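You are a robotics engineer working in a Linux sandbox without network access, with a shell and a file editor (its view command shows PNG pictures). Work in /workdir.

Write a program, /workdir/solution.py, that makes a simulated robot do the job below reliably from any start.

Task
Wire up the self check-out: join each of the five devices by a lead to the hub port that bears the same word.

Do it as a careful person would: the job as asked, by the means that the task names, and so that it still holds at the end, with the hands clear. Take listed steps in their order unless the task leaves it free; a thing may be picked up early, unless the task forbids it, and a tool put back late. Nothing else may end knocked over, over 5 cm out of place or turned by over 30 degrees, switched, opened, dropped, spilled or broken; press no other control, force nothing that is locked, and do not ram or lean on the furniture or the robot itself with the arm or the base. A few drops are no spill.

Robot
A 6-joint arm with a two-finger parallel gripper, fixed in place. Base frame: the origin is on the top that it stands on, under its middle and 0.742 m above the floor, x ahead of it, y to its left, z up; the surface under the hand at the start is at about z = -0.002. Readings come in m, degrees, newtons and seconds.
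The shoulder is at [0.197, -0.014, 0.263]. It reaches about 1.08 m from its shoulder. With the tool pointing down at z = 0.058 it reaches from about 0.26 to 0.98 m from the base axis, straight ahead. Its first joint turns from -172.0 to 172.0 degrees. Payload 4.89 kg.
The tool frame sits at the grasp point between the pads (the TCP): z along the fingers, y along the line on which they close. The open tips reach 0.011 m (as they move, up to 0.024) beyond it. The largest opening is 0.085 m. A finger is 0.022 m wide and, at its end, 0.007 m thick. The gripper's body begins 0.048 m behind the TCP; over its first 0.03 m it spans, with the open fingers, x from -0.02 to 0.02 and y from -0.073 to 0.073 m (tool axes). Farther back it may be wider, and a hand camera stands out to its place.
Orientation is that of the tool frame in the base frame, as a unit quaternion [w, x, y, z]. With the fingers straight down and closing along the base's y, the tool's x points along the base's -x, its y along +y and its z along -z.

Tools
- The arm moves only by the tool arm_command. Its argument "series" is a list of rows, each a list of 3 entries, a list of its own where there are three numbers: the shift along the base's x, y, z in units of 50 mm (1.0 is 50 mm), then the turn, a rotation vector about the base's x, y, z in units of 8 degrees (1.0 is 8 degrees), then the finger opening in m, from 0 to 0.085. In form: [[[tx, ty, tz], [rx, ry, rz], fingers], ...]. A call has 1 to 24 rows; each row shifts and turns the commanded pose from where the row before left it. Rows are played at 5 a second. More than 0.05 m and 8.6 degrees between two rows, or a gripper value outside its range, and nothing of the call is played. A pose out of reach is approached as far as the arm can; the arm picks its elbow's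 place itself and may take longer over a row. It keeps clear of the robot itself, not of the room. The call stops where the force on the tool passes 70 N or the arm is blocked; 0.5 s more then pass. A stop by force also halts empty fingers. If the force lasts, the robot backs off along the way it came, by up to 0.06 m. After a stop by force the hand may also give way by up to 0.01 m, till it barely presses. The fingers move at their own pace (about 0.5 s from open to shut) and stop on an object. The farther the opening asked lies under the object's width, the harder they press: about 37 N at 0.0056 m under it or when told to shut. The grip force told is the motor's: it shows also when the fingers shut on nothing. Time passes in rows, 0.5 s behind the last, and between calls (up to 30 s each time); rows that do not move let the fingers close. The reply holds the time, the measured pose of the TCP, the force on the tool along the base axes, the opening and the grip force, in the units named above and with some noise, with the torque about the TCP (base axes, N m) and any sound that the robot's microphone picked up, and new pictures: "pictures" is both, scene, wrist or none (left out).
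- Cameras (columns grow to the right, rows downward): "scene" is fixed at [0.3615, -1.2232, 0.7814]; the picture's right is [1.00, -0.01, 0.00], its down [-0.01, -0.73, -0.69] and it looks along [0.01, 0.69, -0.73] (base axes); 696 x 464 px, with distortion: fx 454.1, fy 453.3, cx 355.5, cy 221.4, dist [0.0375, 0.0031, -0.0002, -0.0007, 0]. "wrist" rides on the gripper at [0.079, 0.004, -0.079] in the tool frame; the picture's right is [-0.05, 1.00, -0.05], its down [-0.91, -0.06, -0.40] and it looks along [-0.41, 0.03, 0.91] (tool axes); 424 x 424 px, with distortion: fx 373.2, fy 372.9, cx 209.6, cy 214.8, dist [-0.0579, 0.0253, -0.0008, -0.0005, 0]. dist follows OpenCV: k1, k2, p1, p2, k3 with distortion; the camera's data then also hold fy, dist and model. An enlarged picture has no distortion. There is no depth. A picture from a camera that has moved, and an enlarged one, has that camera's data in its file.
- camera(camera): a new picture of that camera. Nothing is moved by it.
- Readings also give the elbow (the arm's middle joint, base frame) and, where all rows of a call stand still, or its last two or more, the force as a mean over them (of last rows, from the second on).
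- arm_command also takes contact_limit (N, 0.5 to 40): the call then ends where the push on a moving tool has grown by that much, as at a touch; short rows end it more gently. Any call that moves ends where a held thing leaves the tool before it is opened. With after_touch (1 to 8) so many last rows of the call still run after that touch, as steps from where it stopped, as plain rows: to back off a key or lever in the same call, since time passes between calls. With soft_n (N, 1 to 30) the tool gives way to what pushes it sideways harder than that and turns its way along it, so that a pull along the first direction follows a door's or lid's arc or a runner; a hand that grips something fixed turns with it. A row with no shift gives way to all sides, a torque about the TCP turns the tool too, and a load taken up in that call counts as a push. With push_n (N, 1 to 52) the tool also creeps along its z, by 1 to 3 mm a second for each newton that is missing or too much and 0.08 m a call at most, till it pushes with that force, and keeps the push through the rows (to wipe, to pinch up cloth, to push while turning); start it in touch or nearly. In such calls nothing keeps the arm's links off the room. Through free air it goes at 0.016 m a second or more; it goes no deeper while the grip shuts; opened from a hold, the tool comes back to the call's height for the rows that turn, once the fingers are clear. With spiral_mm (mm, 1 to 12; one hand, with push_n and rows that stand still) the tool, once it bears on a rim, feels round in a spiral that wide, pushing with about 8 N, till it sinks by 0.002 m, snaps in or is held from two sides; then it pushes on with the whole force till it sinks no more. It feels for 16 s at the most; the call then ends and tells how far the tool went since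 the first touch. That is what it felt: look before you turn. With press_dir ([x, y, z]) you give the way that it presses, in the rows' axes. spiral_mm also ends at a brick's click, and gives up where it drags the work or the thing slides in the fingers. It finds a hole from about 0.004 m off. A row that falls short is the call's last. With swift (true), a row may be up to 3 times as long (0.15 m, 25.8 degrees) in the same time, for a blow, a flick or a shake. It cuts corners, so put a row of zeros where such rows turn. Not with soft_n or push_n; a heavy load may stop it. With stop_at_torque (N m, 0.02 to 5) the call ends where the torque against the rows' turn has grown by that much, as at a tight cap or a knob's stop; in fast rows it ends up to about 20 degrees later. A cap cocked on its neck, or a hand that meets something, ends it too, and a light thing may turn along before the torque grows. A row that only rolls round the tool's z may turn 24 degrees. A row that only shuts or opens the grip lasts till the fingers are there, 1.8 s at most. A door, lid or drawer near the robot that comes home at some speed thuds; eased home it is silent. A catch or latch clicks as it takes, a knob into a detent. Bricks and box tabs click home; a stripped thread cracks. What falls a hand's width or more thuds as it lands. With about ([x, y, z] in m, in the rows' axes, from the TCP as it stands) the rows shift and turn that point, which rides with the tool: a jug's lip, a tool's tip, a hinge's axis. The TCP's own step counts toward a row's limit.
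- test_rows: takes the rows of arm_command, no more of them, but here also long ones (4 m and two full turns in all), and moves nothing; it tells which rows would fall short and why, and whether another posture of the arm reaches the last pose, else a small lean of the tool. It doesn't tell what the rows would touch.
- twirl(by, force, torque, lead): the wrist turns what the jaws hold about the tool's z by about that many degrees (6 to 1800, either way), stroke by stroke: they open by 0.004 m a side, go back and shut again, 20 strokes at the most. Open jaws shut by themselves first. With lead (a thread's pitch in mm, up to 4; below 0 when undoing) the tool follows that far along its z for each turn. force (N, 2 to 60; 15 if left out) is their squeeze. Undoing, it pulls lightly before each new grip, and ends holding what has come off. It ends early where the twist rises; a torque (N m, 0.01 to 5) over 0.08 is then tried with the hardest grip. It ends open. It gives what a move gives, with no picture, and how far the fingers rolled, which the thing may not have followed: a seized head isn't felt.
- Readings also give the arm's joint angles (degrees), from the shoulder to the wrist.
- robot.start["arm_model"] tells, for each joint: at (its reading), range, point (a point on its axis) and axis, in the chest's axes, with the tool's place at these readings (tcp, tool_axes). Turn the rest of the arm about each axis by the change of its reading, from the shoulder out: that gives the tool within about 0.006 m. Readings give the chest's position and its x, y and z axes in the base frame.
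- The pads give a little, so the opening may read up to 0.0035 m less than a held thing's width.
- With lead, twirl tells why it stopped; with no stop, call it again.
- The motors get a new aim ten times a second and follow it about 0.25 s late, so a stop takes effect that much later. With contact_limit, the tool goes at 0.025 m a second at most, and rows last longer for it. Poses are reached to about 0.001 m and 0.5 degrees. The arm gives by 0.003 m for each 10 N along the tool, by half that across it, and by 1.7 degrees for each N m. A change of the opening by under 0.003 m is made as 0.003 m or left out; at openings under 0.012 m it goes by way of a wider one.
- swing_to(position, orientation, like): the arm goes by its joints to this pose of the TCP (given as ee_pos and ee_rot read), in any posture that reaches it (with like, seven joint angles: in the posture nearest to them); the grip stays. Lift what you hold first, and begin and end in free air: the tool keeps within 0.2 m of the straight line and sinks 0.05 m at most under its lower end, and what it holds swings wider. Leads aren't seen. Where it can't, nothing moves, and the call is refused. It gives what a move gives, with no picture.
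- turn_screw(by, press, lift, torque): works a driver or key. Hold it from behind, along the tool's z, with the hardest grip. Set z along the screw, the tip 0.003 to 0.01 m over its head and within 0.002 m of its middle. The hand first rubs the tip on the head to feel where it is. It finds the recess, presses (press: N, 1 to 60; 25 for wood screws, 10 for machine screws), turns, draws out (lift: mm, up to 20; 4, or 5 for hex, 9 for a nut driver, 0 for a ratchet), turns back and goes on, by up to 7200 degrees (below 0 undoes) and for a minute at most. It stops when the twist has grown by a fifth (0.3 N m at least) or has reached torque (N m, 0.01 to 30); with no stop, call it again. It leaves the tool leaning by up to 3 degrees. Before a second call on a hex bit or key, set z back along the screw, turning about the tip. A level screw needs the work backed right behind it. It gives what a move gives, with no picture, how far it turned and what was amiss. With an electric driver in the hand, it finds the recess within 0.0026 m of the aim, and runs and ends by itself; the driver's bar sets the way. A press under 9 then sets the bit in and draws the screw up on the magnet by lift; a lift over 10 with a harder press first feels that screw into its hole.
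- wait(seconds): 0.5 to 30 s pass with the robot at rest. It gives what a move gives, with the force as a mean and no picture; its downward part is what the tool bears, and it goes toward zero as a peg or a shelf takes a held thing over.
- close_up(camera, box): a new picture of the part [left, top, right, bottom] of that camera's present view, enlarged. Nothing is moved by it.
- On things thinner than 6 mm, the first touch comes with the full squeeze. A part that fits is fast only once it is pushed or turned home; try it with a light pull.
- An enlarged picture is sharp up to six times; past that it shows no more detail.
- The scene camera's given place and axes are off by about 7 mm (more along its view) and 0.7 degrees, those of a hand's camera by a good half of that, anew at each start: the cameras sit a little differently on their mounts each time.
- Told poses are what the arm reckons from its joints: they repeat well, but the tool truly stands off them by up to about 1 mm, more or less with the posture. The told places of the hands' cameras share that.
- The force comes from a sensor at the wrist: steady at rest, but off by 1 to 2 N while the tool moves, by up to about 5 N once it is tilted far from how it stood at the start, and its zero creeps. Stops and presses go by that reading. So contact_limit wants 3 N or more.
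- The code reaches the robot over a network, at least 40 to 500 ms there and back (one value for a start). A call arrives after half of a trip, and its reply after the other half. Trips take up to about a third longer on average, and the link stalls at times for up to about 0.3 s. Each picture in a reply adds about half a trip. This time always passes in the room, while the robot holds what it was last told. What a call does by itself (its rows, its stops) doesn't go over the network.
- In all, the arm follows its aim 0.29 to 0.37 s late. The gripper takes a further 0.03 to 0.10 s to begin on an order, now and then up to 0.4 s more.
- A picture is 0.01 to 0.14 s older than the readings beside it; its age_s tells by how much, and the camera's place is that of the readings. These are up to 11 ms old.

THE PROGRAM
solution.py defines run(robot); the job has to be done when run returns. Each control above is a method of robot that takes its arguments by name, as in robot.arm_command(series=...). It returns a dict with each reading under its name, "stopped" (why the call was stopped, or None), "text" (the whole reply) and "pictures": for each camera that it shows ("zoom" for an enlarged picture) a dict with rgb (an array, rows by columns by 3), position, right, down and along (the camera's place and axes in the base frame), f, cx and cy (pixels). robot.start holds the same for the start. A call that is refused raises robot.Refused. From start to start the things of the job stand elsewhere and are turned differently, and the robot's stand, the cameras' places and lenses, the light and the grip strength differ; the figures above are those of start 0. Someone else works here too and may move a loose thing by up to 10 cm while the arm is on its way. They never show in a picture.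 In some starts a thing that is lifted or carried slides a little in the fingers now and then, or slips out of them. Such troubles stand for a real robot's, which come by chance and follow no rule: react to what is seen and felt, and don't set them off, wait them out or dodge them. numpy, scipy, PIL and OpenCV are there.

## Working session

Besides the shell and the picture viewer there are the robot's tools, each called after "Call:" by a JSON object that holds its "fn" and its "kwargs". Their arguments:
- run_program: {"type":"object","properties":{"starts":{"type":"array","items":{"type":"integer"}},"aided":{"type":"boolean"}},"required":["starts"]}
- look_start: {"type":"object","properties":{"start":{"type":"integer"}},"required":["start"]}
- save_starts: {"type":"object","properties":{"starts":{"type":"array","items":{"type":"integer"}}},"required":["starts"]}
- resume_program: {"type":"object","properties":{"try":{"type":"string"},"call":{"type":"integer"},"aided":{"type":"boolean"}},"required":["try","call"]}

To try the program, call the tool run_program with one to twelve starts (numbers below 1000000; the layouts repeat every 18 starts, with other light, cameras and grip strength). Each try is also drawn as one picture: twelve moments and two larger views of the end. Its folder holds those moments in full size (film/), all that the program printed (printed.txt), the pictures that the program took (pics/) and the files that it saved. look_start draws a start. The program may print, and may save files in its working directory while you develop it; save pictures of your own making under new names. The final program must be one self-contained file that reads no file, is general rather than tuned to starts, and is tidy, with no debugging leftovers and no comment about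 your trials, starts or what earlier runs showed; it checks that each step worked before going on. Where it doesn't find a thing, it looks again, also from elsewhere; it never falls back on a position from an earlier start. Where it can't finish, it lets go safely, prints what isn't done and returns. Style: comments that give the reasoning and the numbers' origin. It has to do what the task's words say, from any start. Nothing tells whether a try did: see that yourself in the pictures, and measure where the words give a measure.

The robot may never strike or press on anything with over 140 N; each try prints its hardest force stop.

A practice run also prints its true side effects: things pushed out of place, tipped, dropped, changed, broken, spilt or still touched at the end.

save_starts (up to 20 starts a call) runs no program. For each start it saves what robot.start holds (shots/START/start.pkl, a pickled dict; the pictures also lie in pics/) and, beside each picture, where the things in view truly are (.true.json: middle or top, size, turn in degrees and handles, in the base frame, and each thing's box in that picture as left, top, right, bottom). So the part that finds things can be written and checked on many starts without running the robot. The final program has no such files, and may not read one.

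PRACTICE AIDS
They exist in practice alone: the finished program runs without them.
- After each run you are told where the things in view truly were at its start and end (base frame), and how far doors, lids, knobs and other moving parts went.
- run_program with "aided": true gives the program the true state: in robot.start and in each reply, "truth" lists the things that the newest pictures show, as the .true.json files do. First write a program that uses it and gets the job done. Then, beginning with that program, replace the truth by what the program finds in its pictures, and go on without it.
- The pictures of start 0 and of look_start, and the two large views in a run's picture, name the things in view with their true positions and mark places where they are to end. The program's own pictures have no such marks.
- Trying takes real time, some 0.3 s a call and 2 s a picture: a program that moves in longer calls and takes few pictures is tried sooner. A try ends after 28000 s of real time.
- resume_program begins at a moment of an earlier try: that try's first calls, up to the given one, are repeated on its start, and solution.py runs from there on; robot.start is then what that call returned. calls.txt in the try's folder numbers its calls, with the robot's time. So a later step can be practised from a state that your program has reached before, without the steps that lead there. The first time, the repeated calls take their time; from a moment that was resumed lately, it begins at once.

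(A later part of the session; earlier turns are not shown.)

View /workdir/v/a.png

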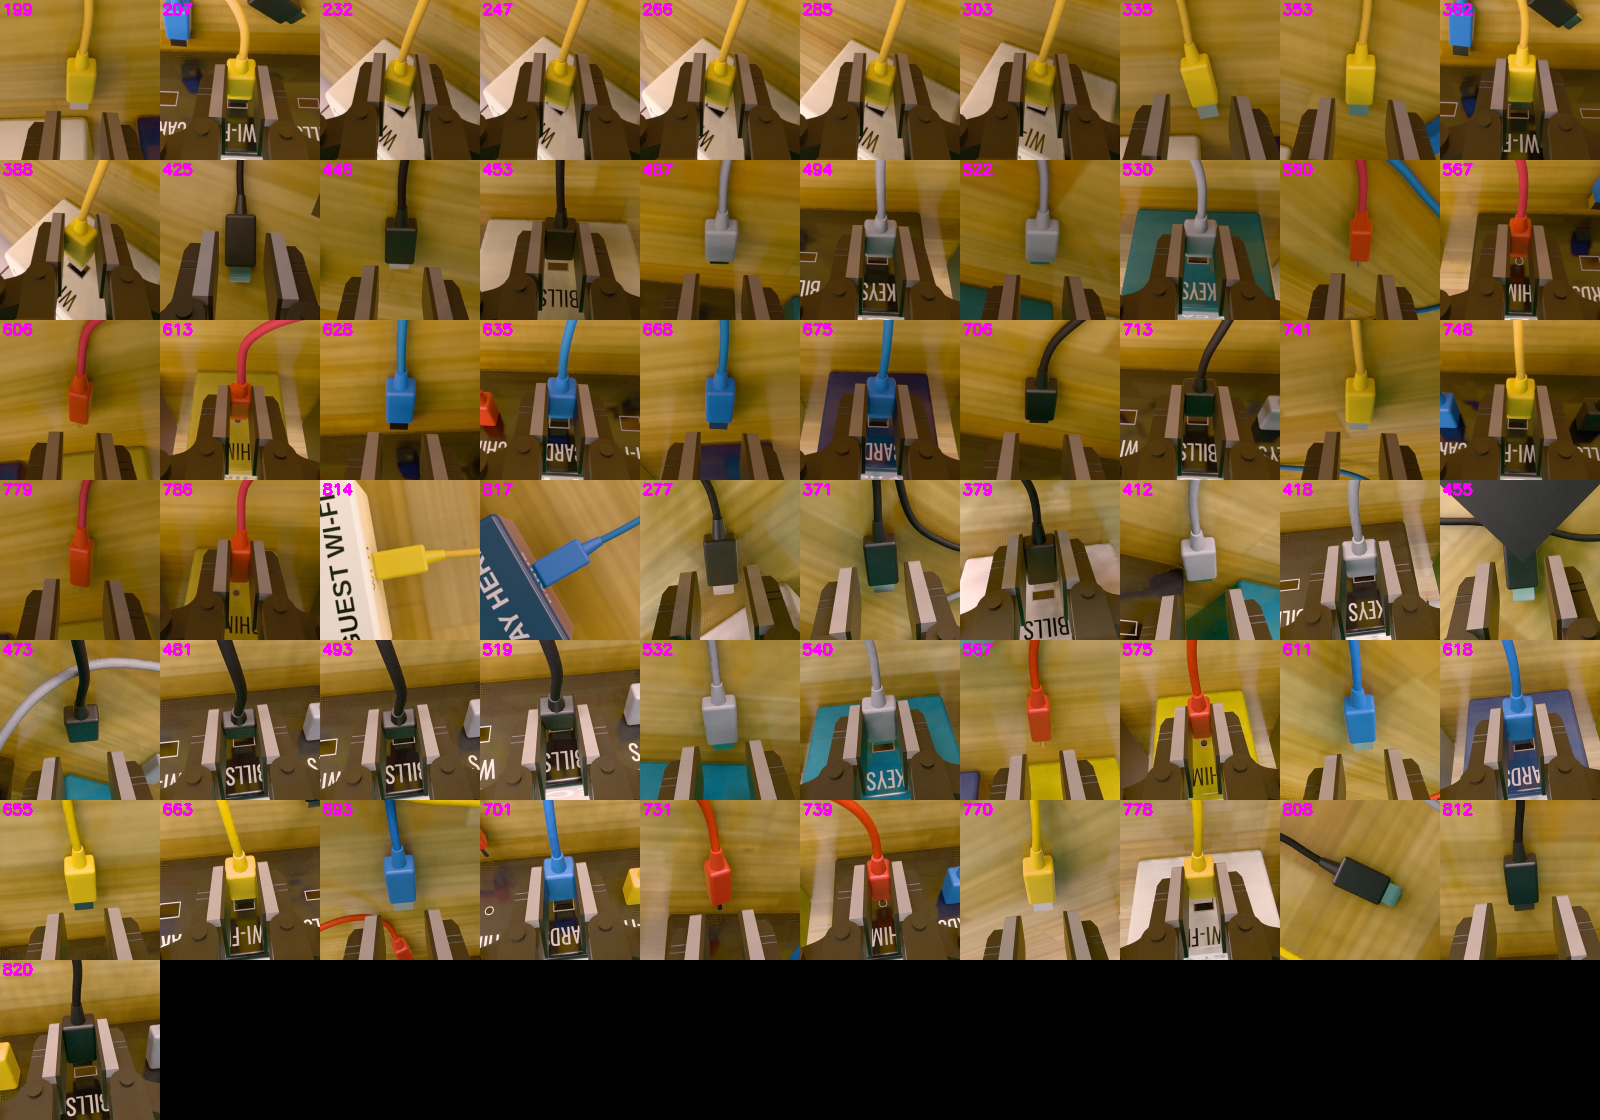

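```bash
cd /workdir && cat src/c_hub.py src/d_cal.py
```

```text
# ---------------------------------------------------------------- finding the hub

HUB_DEPTH, HUB_LENGTH, HUB_HEIGHT = 0.10, 0.26, 0.07


def box_mean(image, heading, x_range, y_range, cell):
    """For each cell of a map, its mean over a turned rectangle placed at that cell."""
    half = int(np.hypot(np.abs(x_range).max(), np.abs(y_range).max()) / cell) + 1
    x, y = np.mgrid[-half:half + 1, -half:half + 1] * cell
    c, s = np.cos(np.radians(heading)), np.sin(np.radians(heading))
    weight = 1.0
    for along, (low, high) in ((c * x + s * y, x_range), (c * y - s * x, y_range)):
        weight = weight * np.clip(np.minimum(along - low, high - along) / cell + 0.5, 0, 1)
    return cv2.filter2D(image, -1, (weight / weight.sum()).astype(np.float32))


def hub_guesses(view, around, radius, cell, headings, least):
    """Likely frames of the hub's front foot (x into the hub): the best, if it scores enough, and its close rivals.

    The hub is a dark box within the arm's reach, with light table before it and a light name along its top's front.
    It scores about 0.5 from above, and as little as 0.1 from afar. Other things score 0.25 at most.
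    """
    span = np.arange(-radius, radius, cell)
    floor = grid(Pose(around), span, span)
    reach = np.linalg.norm(floor, axis=-1)
    workspace = view.shows(floor) & (reach > 0.3) & (reach < 1.0)
    if not workspace.any():
        return []
    light = view.rgb.max(-1)
    wood = np.percentile(view.sample(floor, light)[workspace], 60)
    stroke = np.ones((int(0.02 / cell) | 1,) * 2)       # wider than any letter's stroke, so an opening wipes them out
    layers = [cv2.morphologyEx(view.sample(floor + z * UP, light), cv2.MORPH_OPEN, stroke)
              for z in np.linspace(0.005, HUB_HEIGHT - 0.005, 3)]
    dark = np.clip(1.8 - 2 * np.max(layers, 0) / wood, 0, 1) * view.shows(floor)
    top = view.sample(floor + HUB_HEIGHT * UP, cv2.GaussianBlur(view.rgb.min(-1), (0, 0), 1))
    ground = cv2.morphologyEx(top, cv2.MORPH_OPEN, stroke)
    letters = np.clip(3 * (top - ground) / wood, 0, 1) * (ground < 0.7 * wood) * view.sees(floor + HUB_HEIGHT * UP)
    half = HUB_LENGTH / 2
    scores = []
    for heading in headings:
        body = box_mean(dark, heading, (0, HUB_DEPTH), (-half, half), cell)
        before = box_mean(dark, heading, (-0.05, 0), (-half, half), cell)
        name = box_mean(letters, heading, (0.008, 0.032), (-0.8 * half, 0.8 * half), cell)
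        blank = box_mean(letters, heading, (0.04, HUB_DEPTH), (-half, half), cell)
        faces_robot = floor @ turn(UP, heading)[:, 0] > 0
        scores.append(np.clip(body - before, 0, 1) * (name - blank) * workspace * faces_robot)
    best, which = np.max(scores, 0), np.argmax(scores, 0)
    guesses, least = [], max(least, 0.7 * best.max())
    while len(guesses) < 3 and best.max() >= least:
        at = np.unravel_index(best.argmax(), best.shape)
        guesses.append(level_pose(floor[at], headings[which[at]]))
        best[np.linalg.norm(floor - floor[at], axis=-1) < 0.15] = 0
    return guesses


def confirm_hub(arm, guess):
    """Look at a supposed hub from high over it, and follow what is seen till two looks agree. Gives whether they did.

    The hand's room is reckoned from this frame: 2 degrees make the 20 mm that it has to spare at the row's ends.
    """
    arm.kin.row = guess
    for look, bearing in enumerate((0, 30, -30, 0)):
        row = arm.kin.row
        if not arm.aim_camera(row.out([0, 0, 0.03]), stations(row, 0.42, 70, bearing)):
            break
        found = hub_guesses(arm.picture(), row.p, 0.25, 0.003, heading_of(row.R[:, 0]) + np.arange(-60, 61), 0.15)
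        if not found:
            break
        hub = arm.kin.row = found[0]
        if look and np.linalg.norm(hub.p - row.p) < 0.03 and angle_between(hub.R[:, 0], row.R[:, 0]) < 3.5:
            arm.kin.row = level_pose((hub.p + row.p) / 2, heading_of(hub.R[:, 0] + row.R[:, 0]))
            return True
    return False


def find_hub(arm):
    """Find the hub in the scene camera's picture, else in the hand camera's, and confirm it from above.

    Both the hand and the scene camera point roughly at the work, so it is sought round the place midway.
    """
    camera = arm.scene_picture().pose
    around = (arm.pose.p + camera.out([0, 0, -camera.p[2] / camera.R[2, 2]])) * [0.5, 0.5, 0]
    for aside in (0, 30, -30):
        if aside:       # the arm may hide it, and swings aside; high and drawn in to 0.45 m, as the room is not known
            drawn_in = np.array([arm.kin.swing_toward(around) + aside, -15, 105, 90, 90, -90])
            arm.play(arm.kin.joint_way(arm.joints, drawn_in))
        for picture, least in ((arm.scene_picture, 0.05), (arm.picture, 0.25)):
            guesses = hub_guesses(picture(), around, 0.6, 0.005, np.arange(0, 360, 4), least)
            if any(confirm_hub(arm, guess) for guess in guesses):
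                return
    raise Trouble("the hub is not to be seen")


# ---------------------------------------------------------------- calibrating the hand camera

def table_matches(arm, views, spot, cell):
    """Pixels at which two views show the same bit of wood grain, as (view, view, rays, rays)."""
    span = np.arange(-0.2, 0.2, cell)
    plane = grid(Pose([spot[0], spot[1], arm.kin.table]), span, span)
    grains, usable = [], []
    for view in views:
        shade = np.log(view.sample(plane).sum(-1) + 30)
        grain = cv2.GaussianBlur(shade, (0, 0), 1) - cv2.GaussianBlur(shade, (0, 0), 8)
        grains.append((128 + 127 * np.tanh(grain / 0.08)).astype(np.uint8))
        seen = view.shows(plane) & (view.sample(plane, ndimage.maximum_filter(view.fingers, 45)) == 0)
        flat = ndimage.minimum_filter(np.abs(grain) < 0.2, 15)          # leads and plugs stand out more than wood
        usable.append(ndimage.minimum_filter(seen & (arm.kin.row.into(plane)[..., 0] < -0.01), 25) & flat)
    matches = []
    for a, b in itertools.combinations(range(len(views)), 2):
        first = cv2.goodFeaturesToTrack(grains[a], 80, 0.01, 12, blockSize=15,
                                        mask=(usable[a] & usable[b]).astype(np.uint8))
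        if first is None:
            continue
        second = cv2.calcOpticalFlowPyrLK(grains[a], grains[b], first, None, winSize=(25, 25), maxLevel=2)[0]
        back = cv2.calcOpticalFlowPyrLK(grains[b], grains[a], second, None, winSize=(25, 25), maxLevel=2)[0]
        alike = [cv2.matchTemplate(cv2.getRectSubPix(grains[a], (25, 25), p[0].tolist()),
                                   cv2.getRectSubPix(grains[b], (25, 25), q[0].tolist()),
                                   cv2.TM_CCOEFF_NORMED).item() > 0.8 for p, q in zip(first, second)]
        good = (np.linalg.norm(back - first, axis=-1)[:, 0] < 0.3) & alike
        if good.any():
            spots = [plane[0, 0] + np.pad(at[good, 0, ::-1], ((0, 0), (0, 1))) * cell for at in (first, second)]
            rays = [views[k].local_rays(views[k].project(points)) for k, points in zip((a, b), spots)]
            # Wood grain fixes a match across its lines only, so each gets a weight by direction.
            patches = [cv2.getRectSubPix(grains[a], (25, 25), p.tolist()).astype(float) for p in first[good, 0]]
            slopes = np.array([np.reshape(np.gradient(patch), (2, -1)) for patch in patches])
            strength, axes = np.linalg.eigh(slopes @ slopes.swapaxes(1, 2))
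            matches.append((a, b, *rays, axes * (strength / strength[:, 1:])[:, None] ** 0.75))
    return matches


def fit_mount(arm, views, spot):
    """Find the camera's true place on the hand and the table's height; gives the median miss and the matches' count."""
    def unpack(x):
        return Pose(x[:3] * MM, from_rotvec(np.radians(x[3:6]))), x[6] * MM

    def misses(x):
        correction, table = unpack(x)
        cameras = [view.told @ correction for view in views]

        def on_table(k, rays):
            rays = rays @ cameras[k].R.T
            return (cameras[k].p + rays * (table - cameras[k].p[2]) / rays[:, 2:])[:, :2]
        height = np.mean([camera.p[2] for camera in cameras]) - table
        return np.concatenate([np.einsum("ni,nij->nj", on_table(a, first) - on_table(b, second), weights).ravel()
                               for a, b, first, second, weights in matches]) / MM * 0.2 / height

    x = np.zeros(7)
    for cell in (0.0015, 0.001, 0.0007):
        matches = table_matches(arm, views, spot, cell)
        if not matches:
            return np.inf, 0
        x = optimize.least_squares(misses, x, loss="soft_l1", f_scale=0.1).x
        arm.correction, arm.kin.table = unpack(x)
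        for view in views:
            view.pose = view.told @ arm.correction
    left = np.abs(misses(x))
    return np.median(left), len(left) // 2


def calibrate(arm):
    """The told place of the hand camera is some millimetres off, too much for a port, and heights differ.

    Both follow from pictures of the same wood grain, taken from several sides and with the camera rolled.
    """
    row, views = arm.kin.row, []
    #         x      y     distance, elevation, bearing, roll
    looks = ((0.0, 0.0, 0.3, 85, 0, 0), (0.06, 0.07, 0.2, 60, 0, -50), (-0.04, 0.07, 0.2, 60, 90, -100),
             (-0.02, -0.07, 0.2, 85, 0, -100), (-0.05, 0.0, 0.2, 60, 180, -40), (0.0, -0.08, 0.2, 60, -90, 30),
             (0.0, 0.08, 0.2, 85, 0, 100), (0.06, -0.06, 0.2, 60, 0, 100))
    for ahead in (-0.2, -0.16):
        for x, y, distance, elevation, bearing, roll in looks:
            if arm.aim_camera(row.out([ahead + x, y, 0]), stations(row, distance, elevation, bearing),
                              roll * np.array([1, 0.8, 0.6, 0.4])):
                views.append(arm.picture())
        miss, count = fit_mount(arm, views, row.out([ahead, 0, 0]))
        if miss < 0.4 and count > 150:      # mm: less than a pixel covers from 0.2 m
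            row.p[2] = arm.kin.table
            return
    raise Trouble("the hand camera's pictures of the table do not agree")
```

```bash
cd /workdir && cat src/f_plugs.py; cat src/*.py > solution.py; awk 'length>120' solution.py | wc -l; python3 -m pyflakes solution.py 2>&1 | head; grep -n -i -E "debug|trial|start [0-9]|open\(|pickle|truth" solution.py
```

```text
# ---------------------------------------------------------------- finding the plugs

# Lengths of the metal nose, the body and the strain relief, then the body's width and height, in mm.
PLUG_SIZES = {"usb": (9.0, 28.7, 10.3, 17.4, 10.3),
              "network": (13.0, 28.7, 10.3, 15.4, 12.3),
              "jack": (14.0, 28.7, 10.3, 11.4, 11.4)}
PLUG_ROUNDING = 1.85 * MM
RELIEF_RADII = (3.9 * MM, 2.65 * MM)

# For each colour of lead, the short ones first: its plugs' kind, and the ranges of hue (degrees), saturation
# and brightness (as a part of the table's) that it takes on in any light.
LEADS = {"grey": ("usb", (-60, 300), (0, 0.38), (0.4, 2.2)),
         "red": ("jack", (-18, 23), (0.5, 1), (0.35, 2)),
         "blue": ("network", (188, 232), (0.42, 1), (0.35, 2)),
         "black": ("usb", (-60, 300), (0, 1), (0, 0.4)),
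         "yellow": ("network", (36, 72), (0.4, 1), (0.55, 3))}
WOOD = ((15, 75), (0.25, 1), (0.15, 1))


def in_ranges(rgb, ranges, bright):
    hue, saturation, value = np.moveaxis(cv2.cvtColor(rgb, cv2.COLOR_RGB2HSV), -1, 0)
    values = ((hue + 60) % 360 - 60, saturation, value / bright)
    return np.all([(low <= v) & (v <= high) for v, (low, high) in zip(values, ranges)], 0)


@functools.lru_cache(maxsize=2)
def table_brightness(view):
    """The camera's own exposure brings a table to about 150; that and the wood in the picture are trusted alike."""
    wood = view.rgb[in_ranges(view.rgb, WOOD, 255) & (view.fingers == 0)].max(-1)
    return np.sqrt(150 * np.percentile(np.append(wood, 150), 70))


class Lead:
    """A lead's looks and the shape of its plugs. A plug's frame lies where nose and body meet, x along the nose."""

    def __init__(self, name, scale):
        self.name = name
        self.kind, *self.colour = LEADS[name]
        self.nose, self.body, self.relief, self.width, self.height = np.array(PLUG_SIZES[self.kind]) * MM * scale
        self.middle = np.array([-self.body / 2, 0, 0])
        self.half = np.array([self.body, self.width, self.height]) / 2
        self.radii = np.array(RELIEF_RADII) * scale

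    def has_colour(self, rgb, view):
        return in_ranges(rgb, self.colour, table_brightness(view))

    def apart(self, plug, others):
        """How far a plug's middle is from the nearest of some others'."""
        middle = plug.out(self.middle)
        return min((np.linalg.norm(other.out(self.middle) - middle) for other in others if other), default=1)

    def relief_in(self, view, plug):
        """The colours that a picture has on the strain relief of a plug with this frame."""
        along = -self.body - np.linspace(0.3, 1, 7) * self.relief
        return view.sample(grid(plug, along, np.linspace(-1.8, 1.8, 7) * MM))

    def shows_at(self, plug, view):
        """Has a good part of the top of a plug with this frame the lead's colour?

        A sheen can turn a whole black top grey, but not the round relief. So that has half a say in the brightness.
        """
        spans = np.outer(self.half[:2], np.linspace(-0.7, 0.7, 7))
        top = view.sample(grid(plug @ Pose(self.middle + self.half * UP), *spans))
        dimming = np.percentile(self.relief_in(view, plug).max(-1), 25) / (np.median(top.max(-1)) + 1)
        return self.has_colour(top * float(1 + min(dimming, 1)) / 2, view).mean() > 0.3

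    def outline(self, eye):
        """The plug's outline as seen from a point of its own frame: points, directions along it, outward normals."""
        core, stretches = self.half - PLUG_ROUNDING, []
        for axis, sides in itertools.product(range(3), itertools.product((-1, 1), repeat=2)):
            corner = np.insert(sides, axis, 0)
            if np.sum(corner * (eye - self.middle) > core) == 1:        # just one of the edge's faces shows
                along = np.eye(3)[axis]
                normal = unit(np.cross(along, self.middle + corner * core - eye))
                normal *= np.sign(normal @ corner)
                count = round(core[axis] / (1.3 * MM))
                stretches += [(self.middle + (corner + k * along) * core + PLUG_ROUNDING * normal, along, normal)
                              for k in (2 * np.arange(count) + 1) / count - 1]
        on_body = len(stretches)
        along = np.array([1.0, 0, 0])
        for side, k in itertools.product((-1, 1), (0.13, 0.37, 0.61, 0.85)):
            normal = side * unit(np.cross(along, eye))
            stretches.append((np.interp(k, (0, 1), self.radii) * normal - (self.body + k * self.relief) * along,
                              along, normal))
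        points, along, normals = np.swapaxes(stretches, 0, 1)

        # Where the body and the relief overlap in the picture, no edge shows.
        sight = points[:, None] + unit(points - eye)[:, None] * np.arange(-25, 25, 1.5)[:, None] * MM
        over_body = box_distance(sight, self.middle - self.half, self.middle + self.half).min(1) < 0.5 * MM
        from_axis = box_distance(sight, (-self.body - 2 * self.relief, 0, 0), (-self.body, 0, 0))
        over_relief = from_axis.min(1) < self.radii[0]
        shown = ~np.concatenate([over_relief[:on_body], over_body[on_body:]])
        return points[shown], along[shown], normals[shown]


def shades(rgb):
    """Colours on a scale where light and shade count for less than hue."""
    colour = np.log(rgb + 25)
    return colour - 0.4 * colour.mean(-1, keepdims=True)


def against_grain(rgb, table):
    """The colours of a map of the table, on a scale where the wood's own differences count about 1 in any direction.

    Wood varies in brightness and hardly in hue, so this brings out even a yellow plug on yellow wood.
    """
    colour = shades(rgb)
    steps = np.concatenate([(colour - np.roll(colour, 8, axis))[table] for axis in (0, 1)])
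    sizes = np.linalg.norm(steps, axis=1)
    steps = steps[sizes <= np.percentile(sizes, 60)]        # the larger ones are the edges of things
    variances, axes = np.linalg.eigh(steps.T @ steps / len(steps))
    return colour @ (axes / np.sqrt(variances + 0.03 * variances.max() + 1e-6))


def plug_guesses(view, lead, spot, radius, row, count):
    """Frames of the likeliest plugs lying round a spot. A cord may lie across them."""
    span = np.arange(-radius - 0.04, radius + 0.04, MM)
    plane = grid(Pose([spot[0], spot[1], row.p[2] + lead.height / 2]), span, span)
    rgb = cv2.GaussianBlur(view.sample(plane), (0, 0), 0.8)
    table = ndimage.minimum_filter(view.sees(plane), 15) & (row.into(plane)[..., 0] < 0)
    # A sheen can make a plug half as bright again.
    coloured = (lead.has_colour(rgb, view) | lead.has_colour(0.65 * rgb, view)) + np.float32(0.001)
    at = np.argwhere((table & (cv2.blur(coloured, (11, 11)) > 0.25))[40:-40:2, 40:-40:2]) * 2 + 40
    if not len(at):
        return []
    colour = against_grain(rgb, table).reshape(-1, 3)
    wood, saturation = in_ranges(rgb, WOOD, 255).ravel(), cv2.cvtColor(rgb, cv2.COLOR_RGB2HSV)[..., 1].ravel()

    def unlike(cells, other):
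        difference = colour[cells] - other
        return np.log1p(np.sqrt(np.einsum("...i,...i", difference, difference)))

    # Probes in mm from the body's middle, each on the left and on the right.
    half, on_nose = lead.width / MM / 2, 0 if lead.kind == "jack" else 3
    groups = ([(x, half - 3) for x in (-10, 0, 10)], [(-27, 0)], [(20, on_nose)],
              [(x, half + 4.5) for x in (-9, 0, 9)] + [(-21, 7)], [(20, 5 + 2 * on_nose), (lead.nose / MM + 18, 2)])
    headings, scores = np.arange(0, 360, 10), []
    for heading in headings:
        steps = (np.round(np.multiply([[(1, 1)], [(1, -1)]], group) @ turn(UP, heading)[:2, :2].T) for group in groups)
        body, cord, nose, by_body, by_nose = ((step.astype(int) @ (len(span), 1))[..., None] + at @ (len(span), 1)
                                              for step in steps)
        weights = coloured.flat[body]
        sides = (colour[body] * weights[..., None]).sum(1) / weights.sum(1)[..., None]      # one may be in the shade
        # The cues, weighted by how well each tells plugs from other patches in pictures of the table.
        cues = ((5, weights), (1, coloured.flat[cord]), (3, wood[by_body]), (1.5, wood[by_nose]),
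                (-2, saturation[nose]), (3.5, np.minimum(*(unlike(by_body, side) for side in sides))),
                (-1, np.minimum(*(unlike(body, side) for side in sides)) * weights / weights.mean((0, 1))),
                (1, unlike(by_nose, colour[nose].mean((0, 1)))))
        scores.append(sum(weight * cue.mean((0, 1)) for weight, cue in cues))
    best, which, guesses = np.max(scores, 0), np.argmax(scores, 0), []
    while len(guesses) < count and best.max() > 0:
        k = best.argmax()
        guesses.append(level_pose(plane[tuple(at[k])], headings[which[k]]) @ Pose(-lead.middle))
        best[np.linalg.norm(at - at[k], axis=1) < 14] = 0
    return guesses


def edge_profiles(view, lead, plug, within):
    """How much like the plug's edge the picture is at offsets from each bit of the outline, and how the bits move.

    That edge is a sharp step, from a colour that is common just inside the outline to one common outside it.
    """
    points, along, normals = lead.outline(plug.into(view.pose.p))
    seen = view.sees(plug.out(points)[None])[0]
    points, along, normals = points[seen], along[seen], normals[seen]
    pixel = np.linalg.norm(plug.p - view.pose.p) / view.focal[0]
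    reach = int(2 * within / pixel) + 5
    offsets = np.arange(-reach, reach + 1) * pixel / 2
    strength = np.zeros((0, len(offsets) - 6))
    if seen.any():
        across = points[:, None] + np.append(offsets, np.array([-3, -1.5, 1.5, 4]) * MM)[:, None] * normals[:, None]
        colour = shades(np.mean([view.sample(plug.out(across + k * MM * along[:, None]))
                                 for k in np.linspace(-1, 1, 5)], 0))
        colour, inner, outer = np.split(colour, (-4, -2), 1)
        like_inner, like_outer = (((spatial.distance.cdist(colour.reshape(-1, 3), common.reshape(-1, 3), "sqeuclidean")
                                    + 0.05 ** 2) ** -2).sum(1).reshape(colour.shape[:2]) for common in (inner, outer))
        inward = like_inner / (like_inner + like_outer)
        step = np.linalg.norm(colour[:, 5:-1] - colour[:, 1:-5], axis=-1)
        sharp = step / (ndimage.maximum_filter1d(step, 7, axis=1) + 0.05)       # grain and noise make steps of 0.05
        strength = sharp * np.sqrt(np.maximum(inward[:, :-6] - inward[:, 6:], 0))
    return offsets[3:-3], strength, np.hstack([normals, np.cross(points - lead.middle, normals)]), points


def moved_plug(lead, plug, change):
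    """The plug shifted along, and turned (radians) about, its own axes through its middle."""
    return plug @ Pose(lead.middle + change[:3], from_rotvec(change[3:])) @ Pose(-lead.middle)


def rating(lead, points, strengths):
    """How well an outline shows, 0 to 1. Relief, back, sides and front count alike, the worst of them most."""
    part = np.digitize(points[:, 0], (-lead.body - 0.5 * MM, -lead.body + PLUG_ROUNDING, -PLUG_ROUNDING))
    fits = [strengths[part == k].mean(0) for k in np.unique(part)]
    return (np.mean(fits, 0) + np.min(fits, 0)) / 2 if len(fits) >= 2 else np.zeros(strengths.shape[1:])


def fit_quality(view, lead, plug):
    _, strength, _, points = edge_profiles(view, lead, plug, 0.4 * MM)
    return rating(lead, points, strength.max(1))


def fit_plug(views, lead, guess, doubt, within=3 * MM):
    """Draw the plug's outline onto the edges in some pictures. Gives its frame and how well it fits.

    The doubt tells how far off the guess may be: mm along and degrees about the plug's own axes.
    """
    doubt = np.array(doubt) * np.repeat([MM, np.radians(1)], 3)
    change, plug = np.zeros(6), guess
    for blur in np.geomspace(within / 2, 0.25 * MM, 7):
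        normal, pull = np.eye(6), -change
        for view in views:
            offsets, strength, moves, _ = edge_profiles(view, lead, plug, 3 * blur)
            weights = strength ** 4 * np.exp(-0.5 * (offsets / blur) ** 2) + 1e-9
            trust = weights.max(1, initial=0) / blur ** 2
            moves = moves * doubt
            normal += moves.T * trust @ moves
            pull += moves.T * trust @ (weights @ offsets / weights.sum(1))
        change = change + np.linalg.solve(normal, pull)
        plug = moved_plug(lead, guess, change * doubt)
    return plug, np.mean([fit_quality(view, lead, plug) for view in views])


def search_plug(view, lead, guess, doubt):
    """Fit a plug that may be farther off: first try a lattice of frames, out to twice the doubt."""
    changes = np.array(list(itertools.product(*[np.linspace(-2 * d, 2 * d, 17) if d >= 1 else [0] for d in doubt])))
    changes *= np.repeat([MM, np.radians(1)], 3)
    offsets, strength, moves, points = edge_profiles(view, lead, guess, 9 * MM)
    mesh = 0.5 * MM / (offsets[1] - offsets[0])         # edges are made as broad as the lattice's mesh
    strength = ndimage.gaussian_filter1d(ndimage.maximum_filter1d(strength, 2 * int(mesh) + 1), mesh / 2)
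    strengths = [np.interp(changes @ move, offsets, profile, 0, 0) for move, profile in zip(moves, strength)]
    best = rating(lead, points, np.reshape(strengths, (-1, len(changes)))).argmax()
    return fit_plug([view], lead, moved_plug(lead, guess, changes[best]), doubt, 2 * MM)


def cord_contrast(view, lead, frame):
    """How plainly a cord of the lead's colour runs on behind a frame: mostly over 0.3, and under 0.1 for none."""
    strip = grid(frame, np.arange(-18, -2) * MM, np.array([-6, -1, 0, 1, 6]) * MM)
    rgb = view.sample(strip)
    contrast = np.linalg.norm(shades(rgb[:, 1:4, None]) - shades(rgb[:, None, ::4]), axis=-1).min((1, 2))
    return np.mean(contrast * (lead.has_colour(rgb, view) & view.sees(strip))[:, 2])


def merit(view, lead, plug, quality):
    """Ranks fits. One that is the wrong way round has its relief on the metal nose, and no cord behind that."""
    cord = cord_contrast(view, lead, plug @ Pose([-lead.body - lead.relief, 0, 0]))
    return quality + 0.2 * lead.has_colour(lead.relief_in(view, plug), view).mean() + min(cord / 2, 0.2)


def fit_lying(view, lead, guess):
    """Fit a plug that lies flat on the table, whichever way round it points."""
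    doubt = (4, 2, 0, 0, 0, 8)
    first = search_plug(view, lead, guess, doubt)
    # A nose that mirrors the plug's own colour draws the outline forward, so one try starts from farther back.
    others = [Pose([-5 * MM, 0, 0])] + [level_pose([x - lead.body, 0, 0], 180) for x in (0, 6 * MM)]
    fits = [first] + [search_plug(view, lead, first[0] @ other, doubt) for other in others]
    return max(fits, key=lambda fit: merit(view, lead, *fit))


def cord_behind(view, lead, plug):
    """Frames a centimetre apart along the cord of a lying plug, as far as it shows. Their x points to the plug."""
    contrast = functools.partial(cord_contrast, view, lead)
    frames = [plug @ Pose([-lead.body - lead.relief, 0, lead.radii[1] - lead.height / 2])]
    least = contrast(frames[0]) / 3
    while len(frames) < 30:
        onward = (frames[-1] @ level_pose([0, y * MM, 0], bend) for y in (-1, 0, 1) for bend in range(-36, 37, 6))
        best = max(onward, key=contrast)
        if contrast(best) <= least:
            break
        frames.append(best @ Pose([-0.01, 0, 0]))
    return frames
0
python3.13: No module named pyflakes
```

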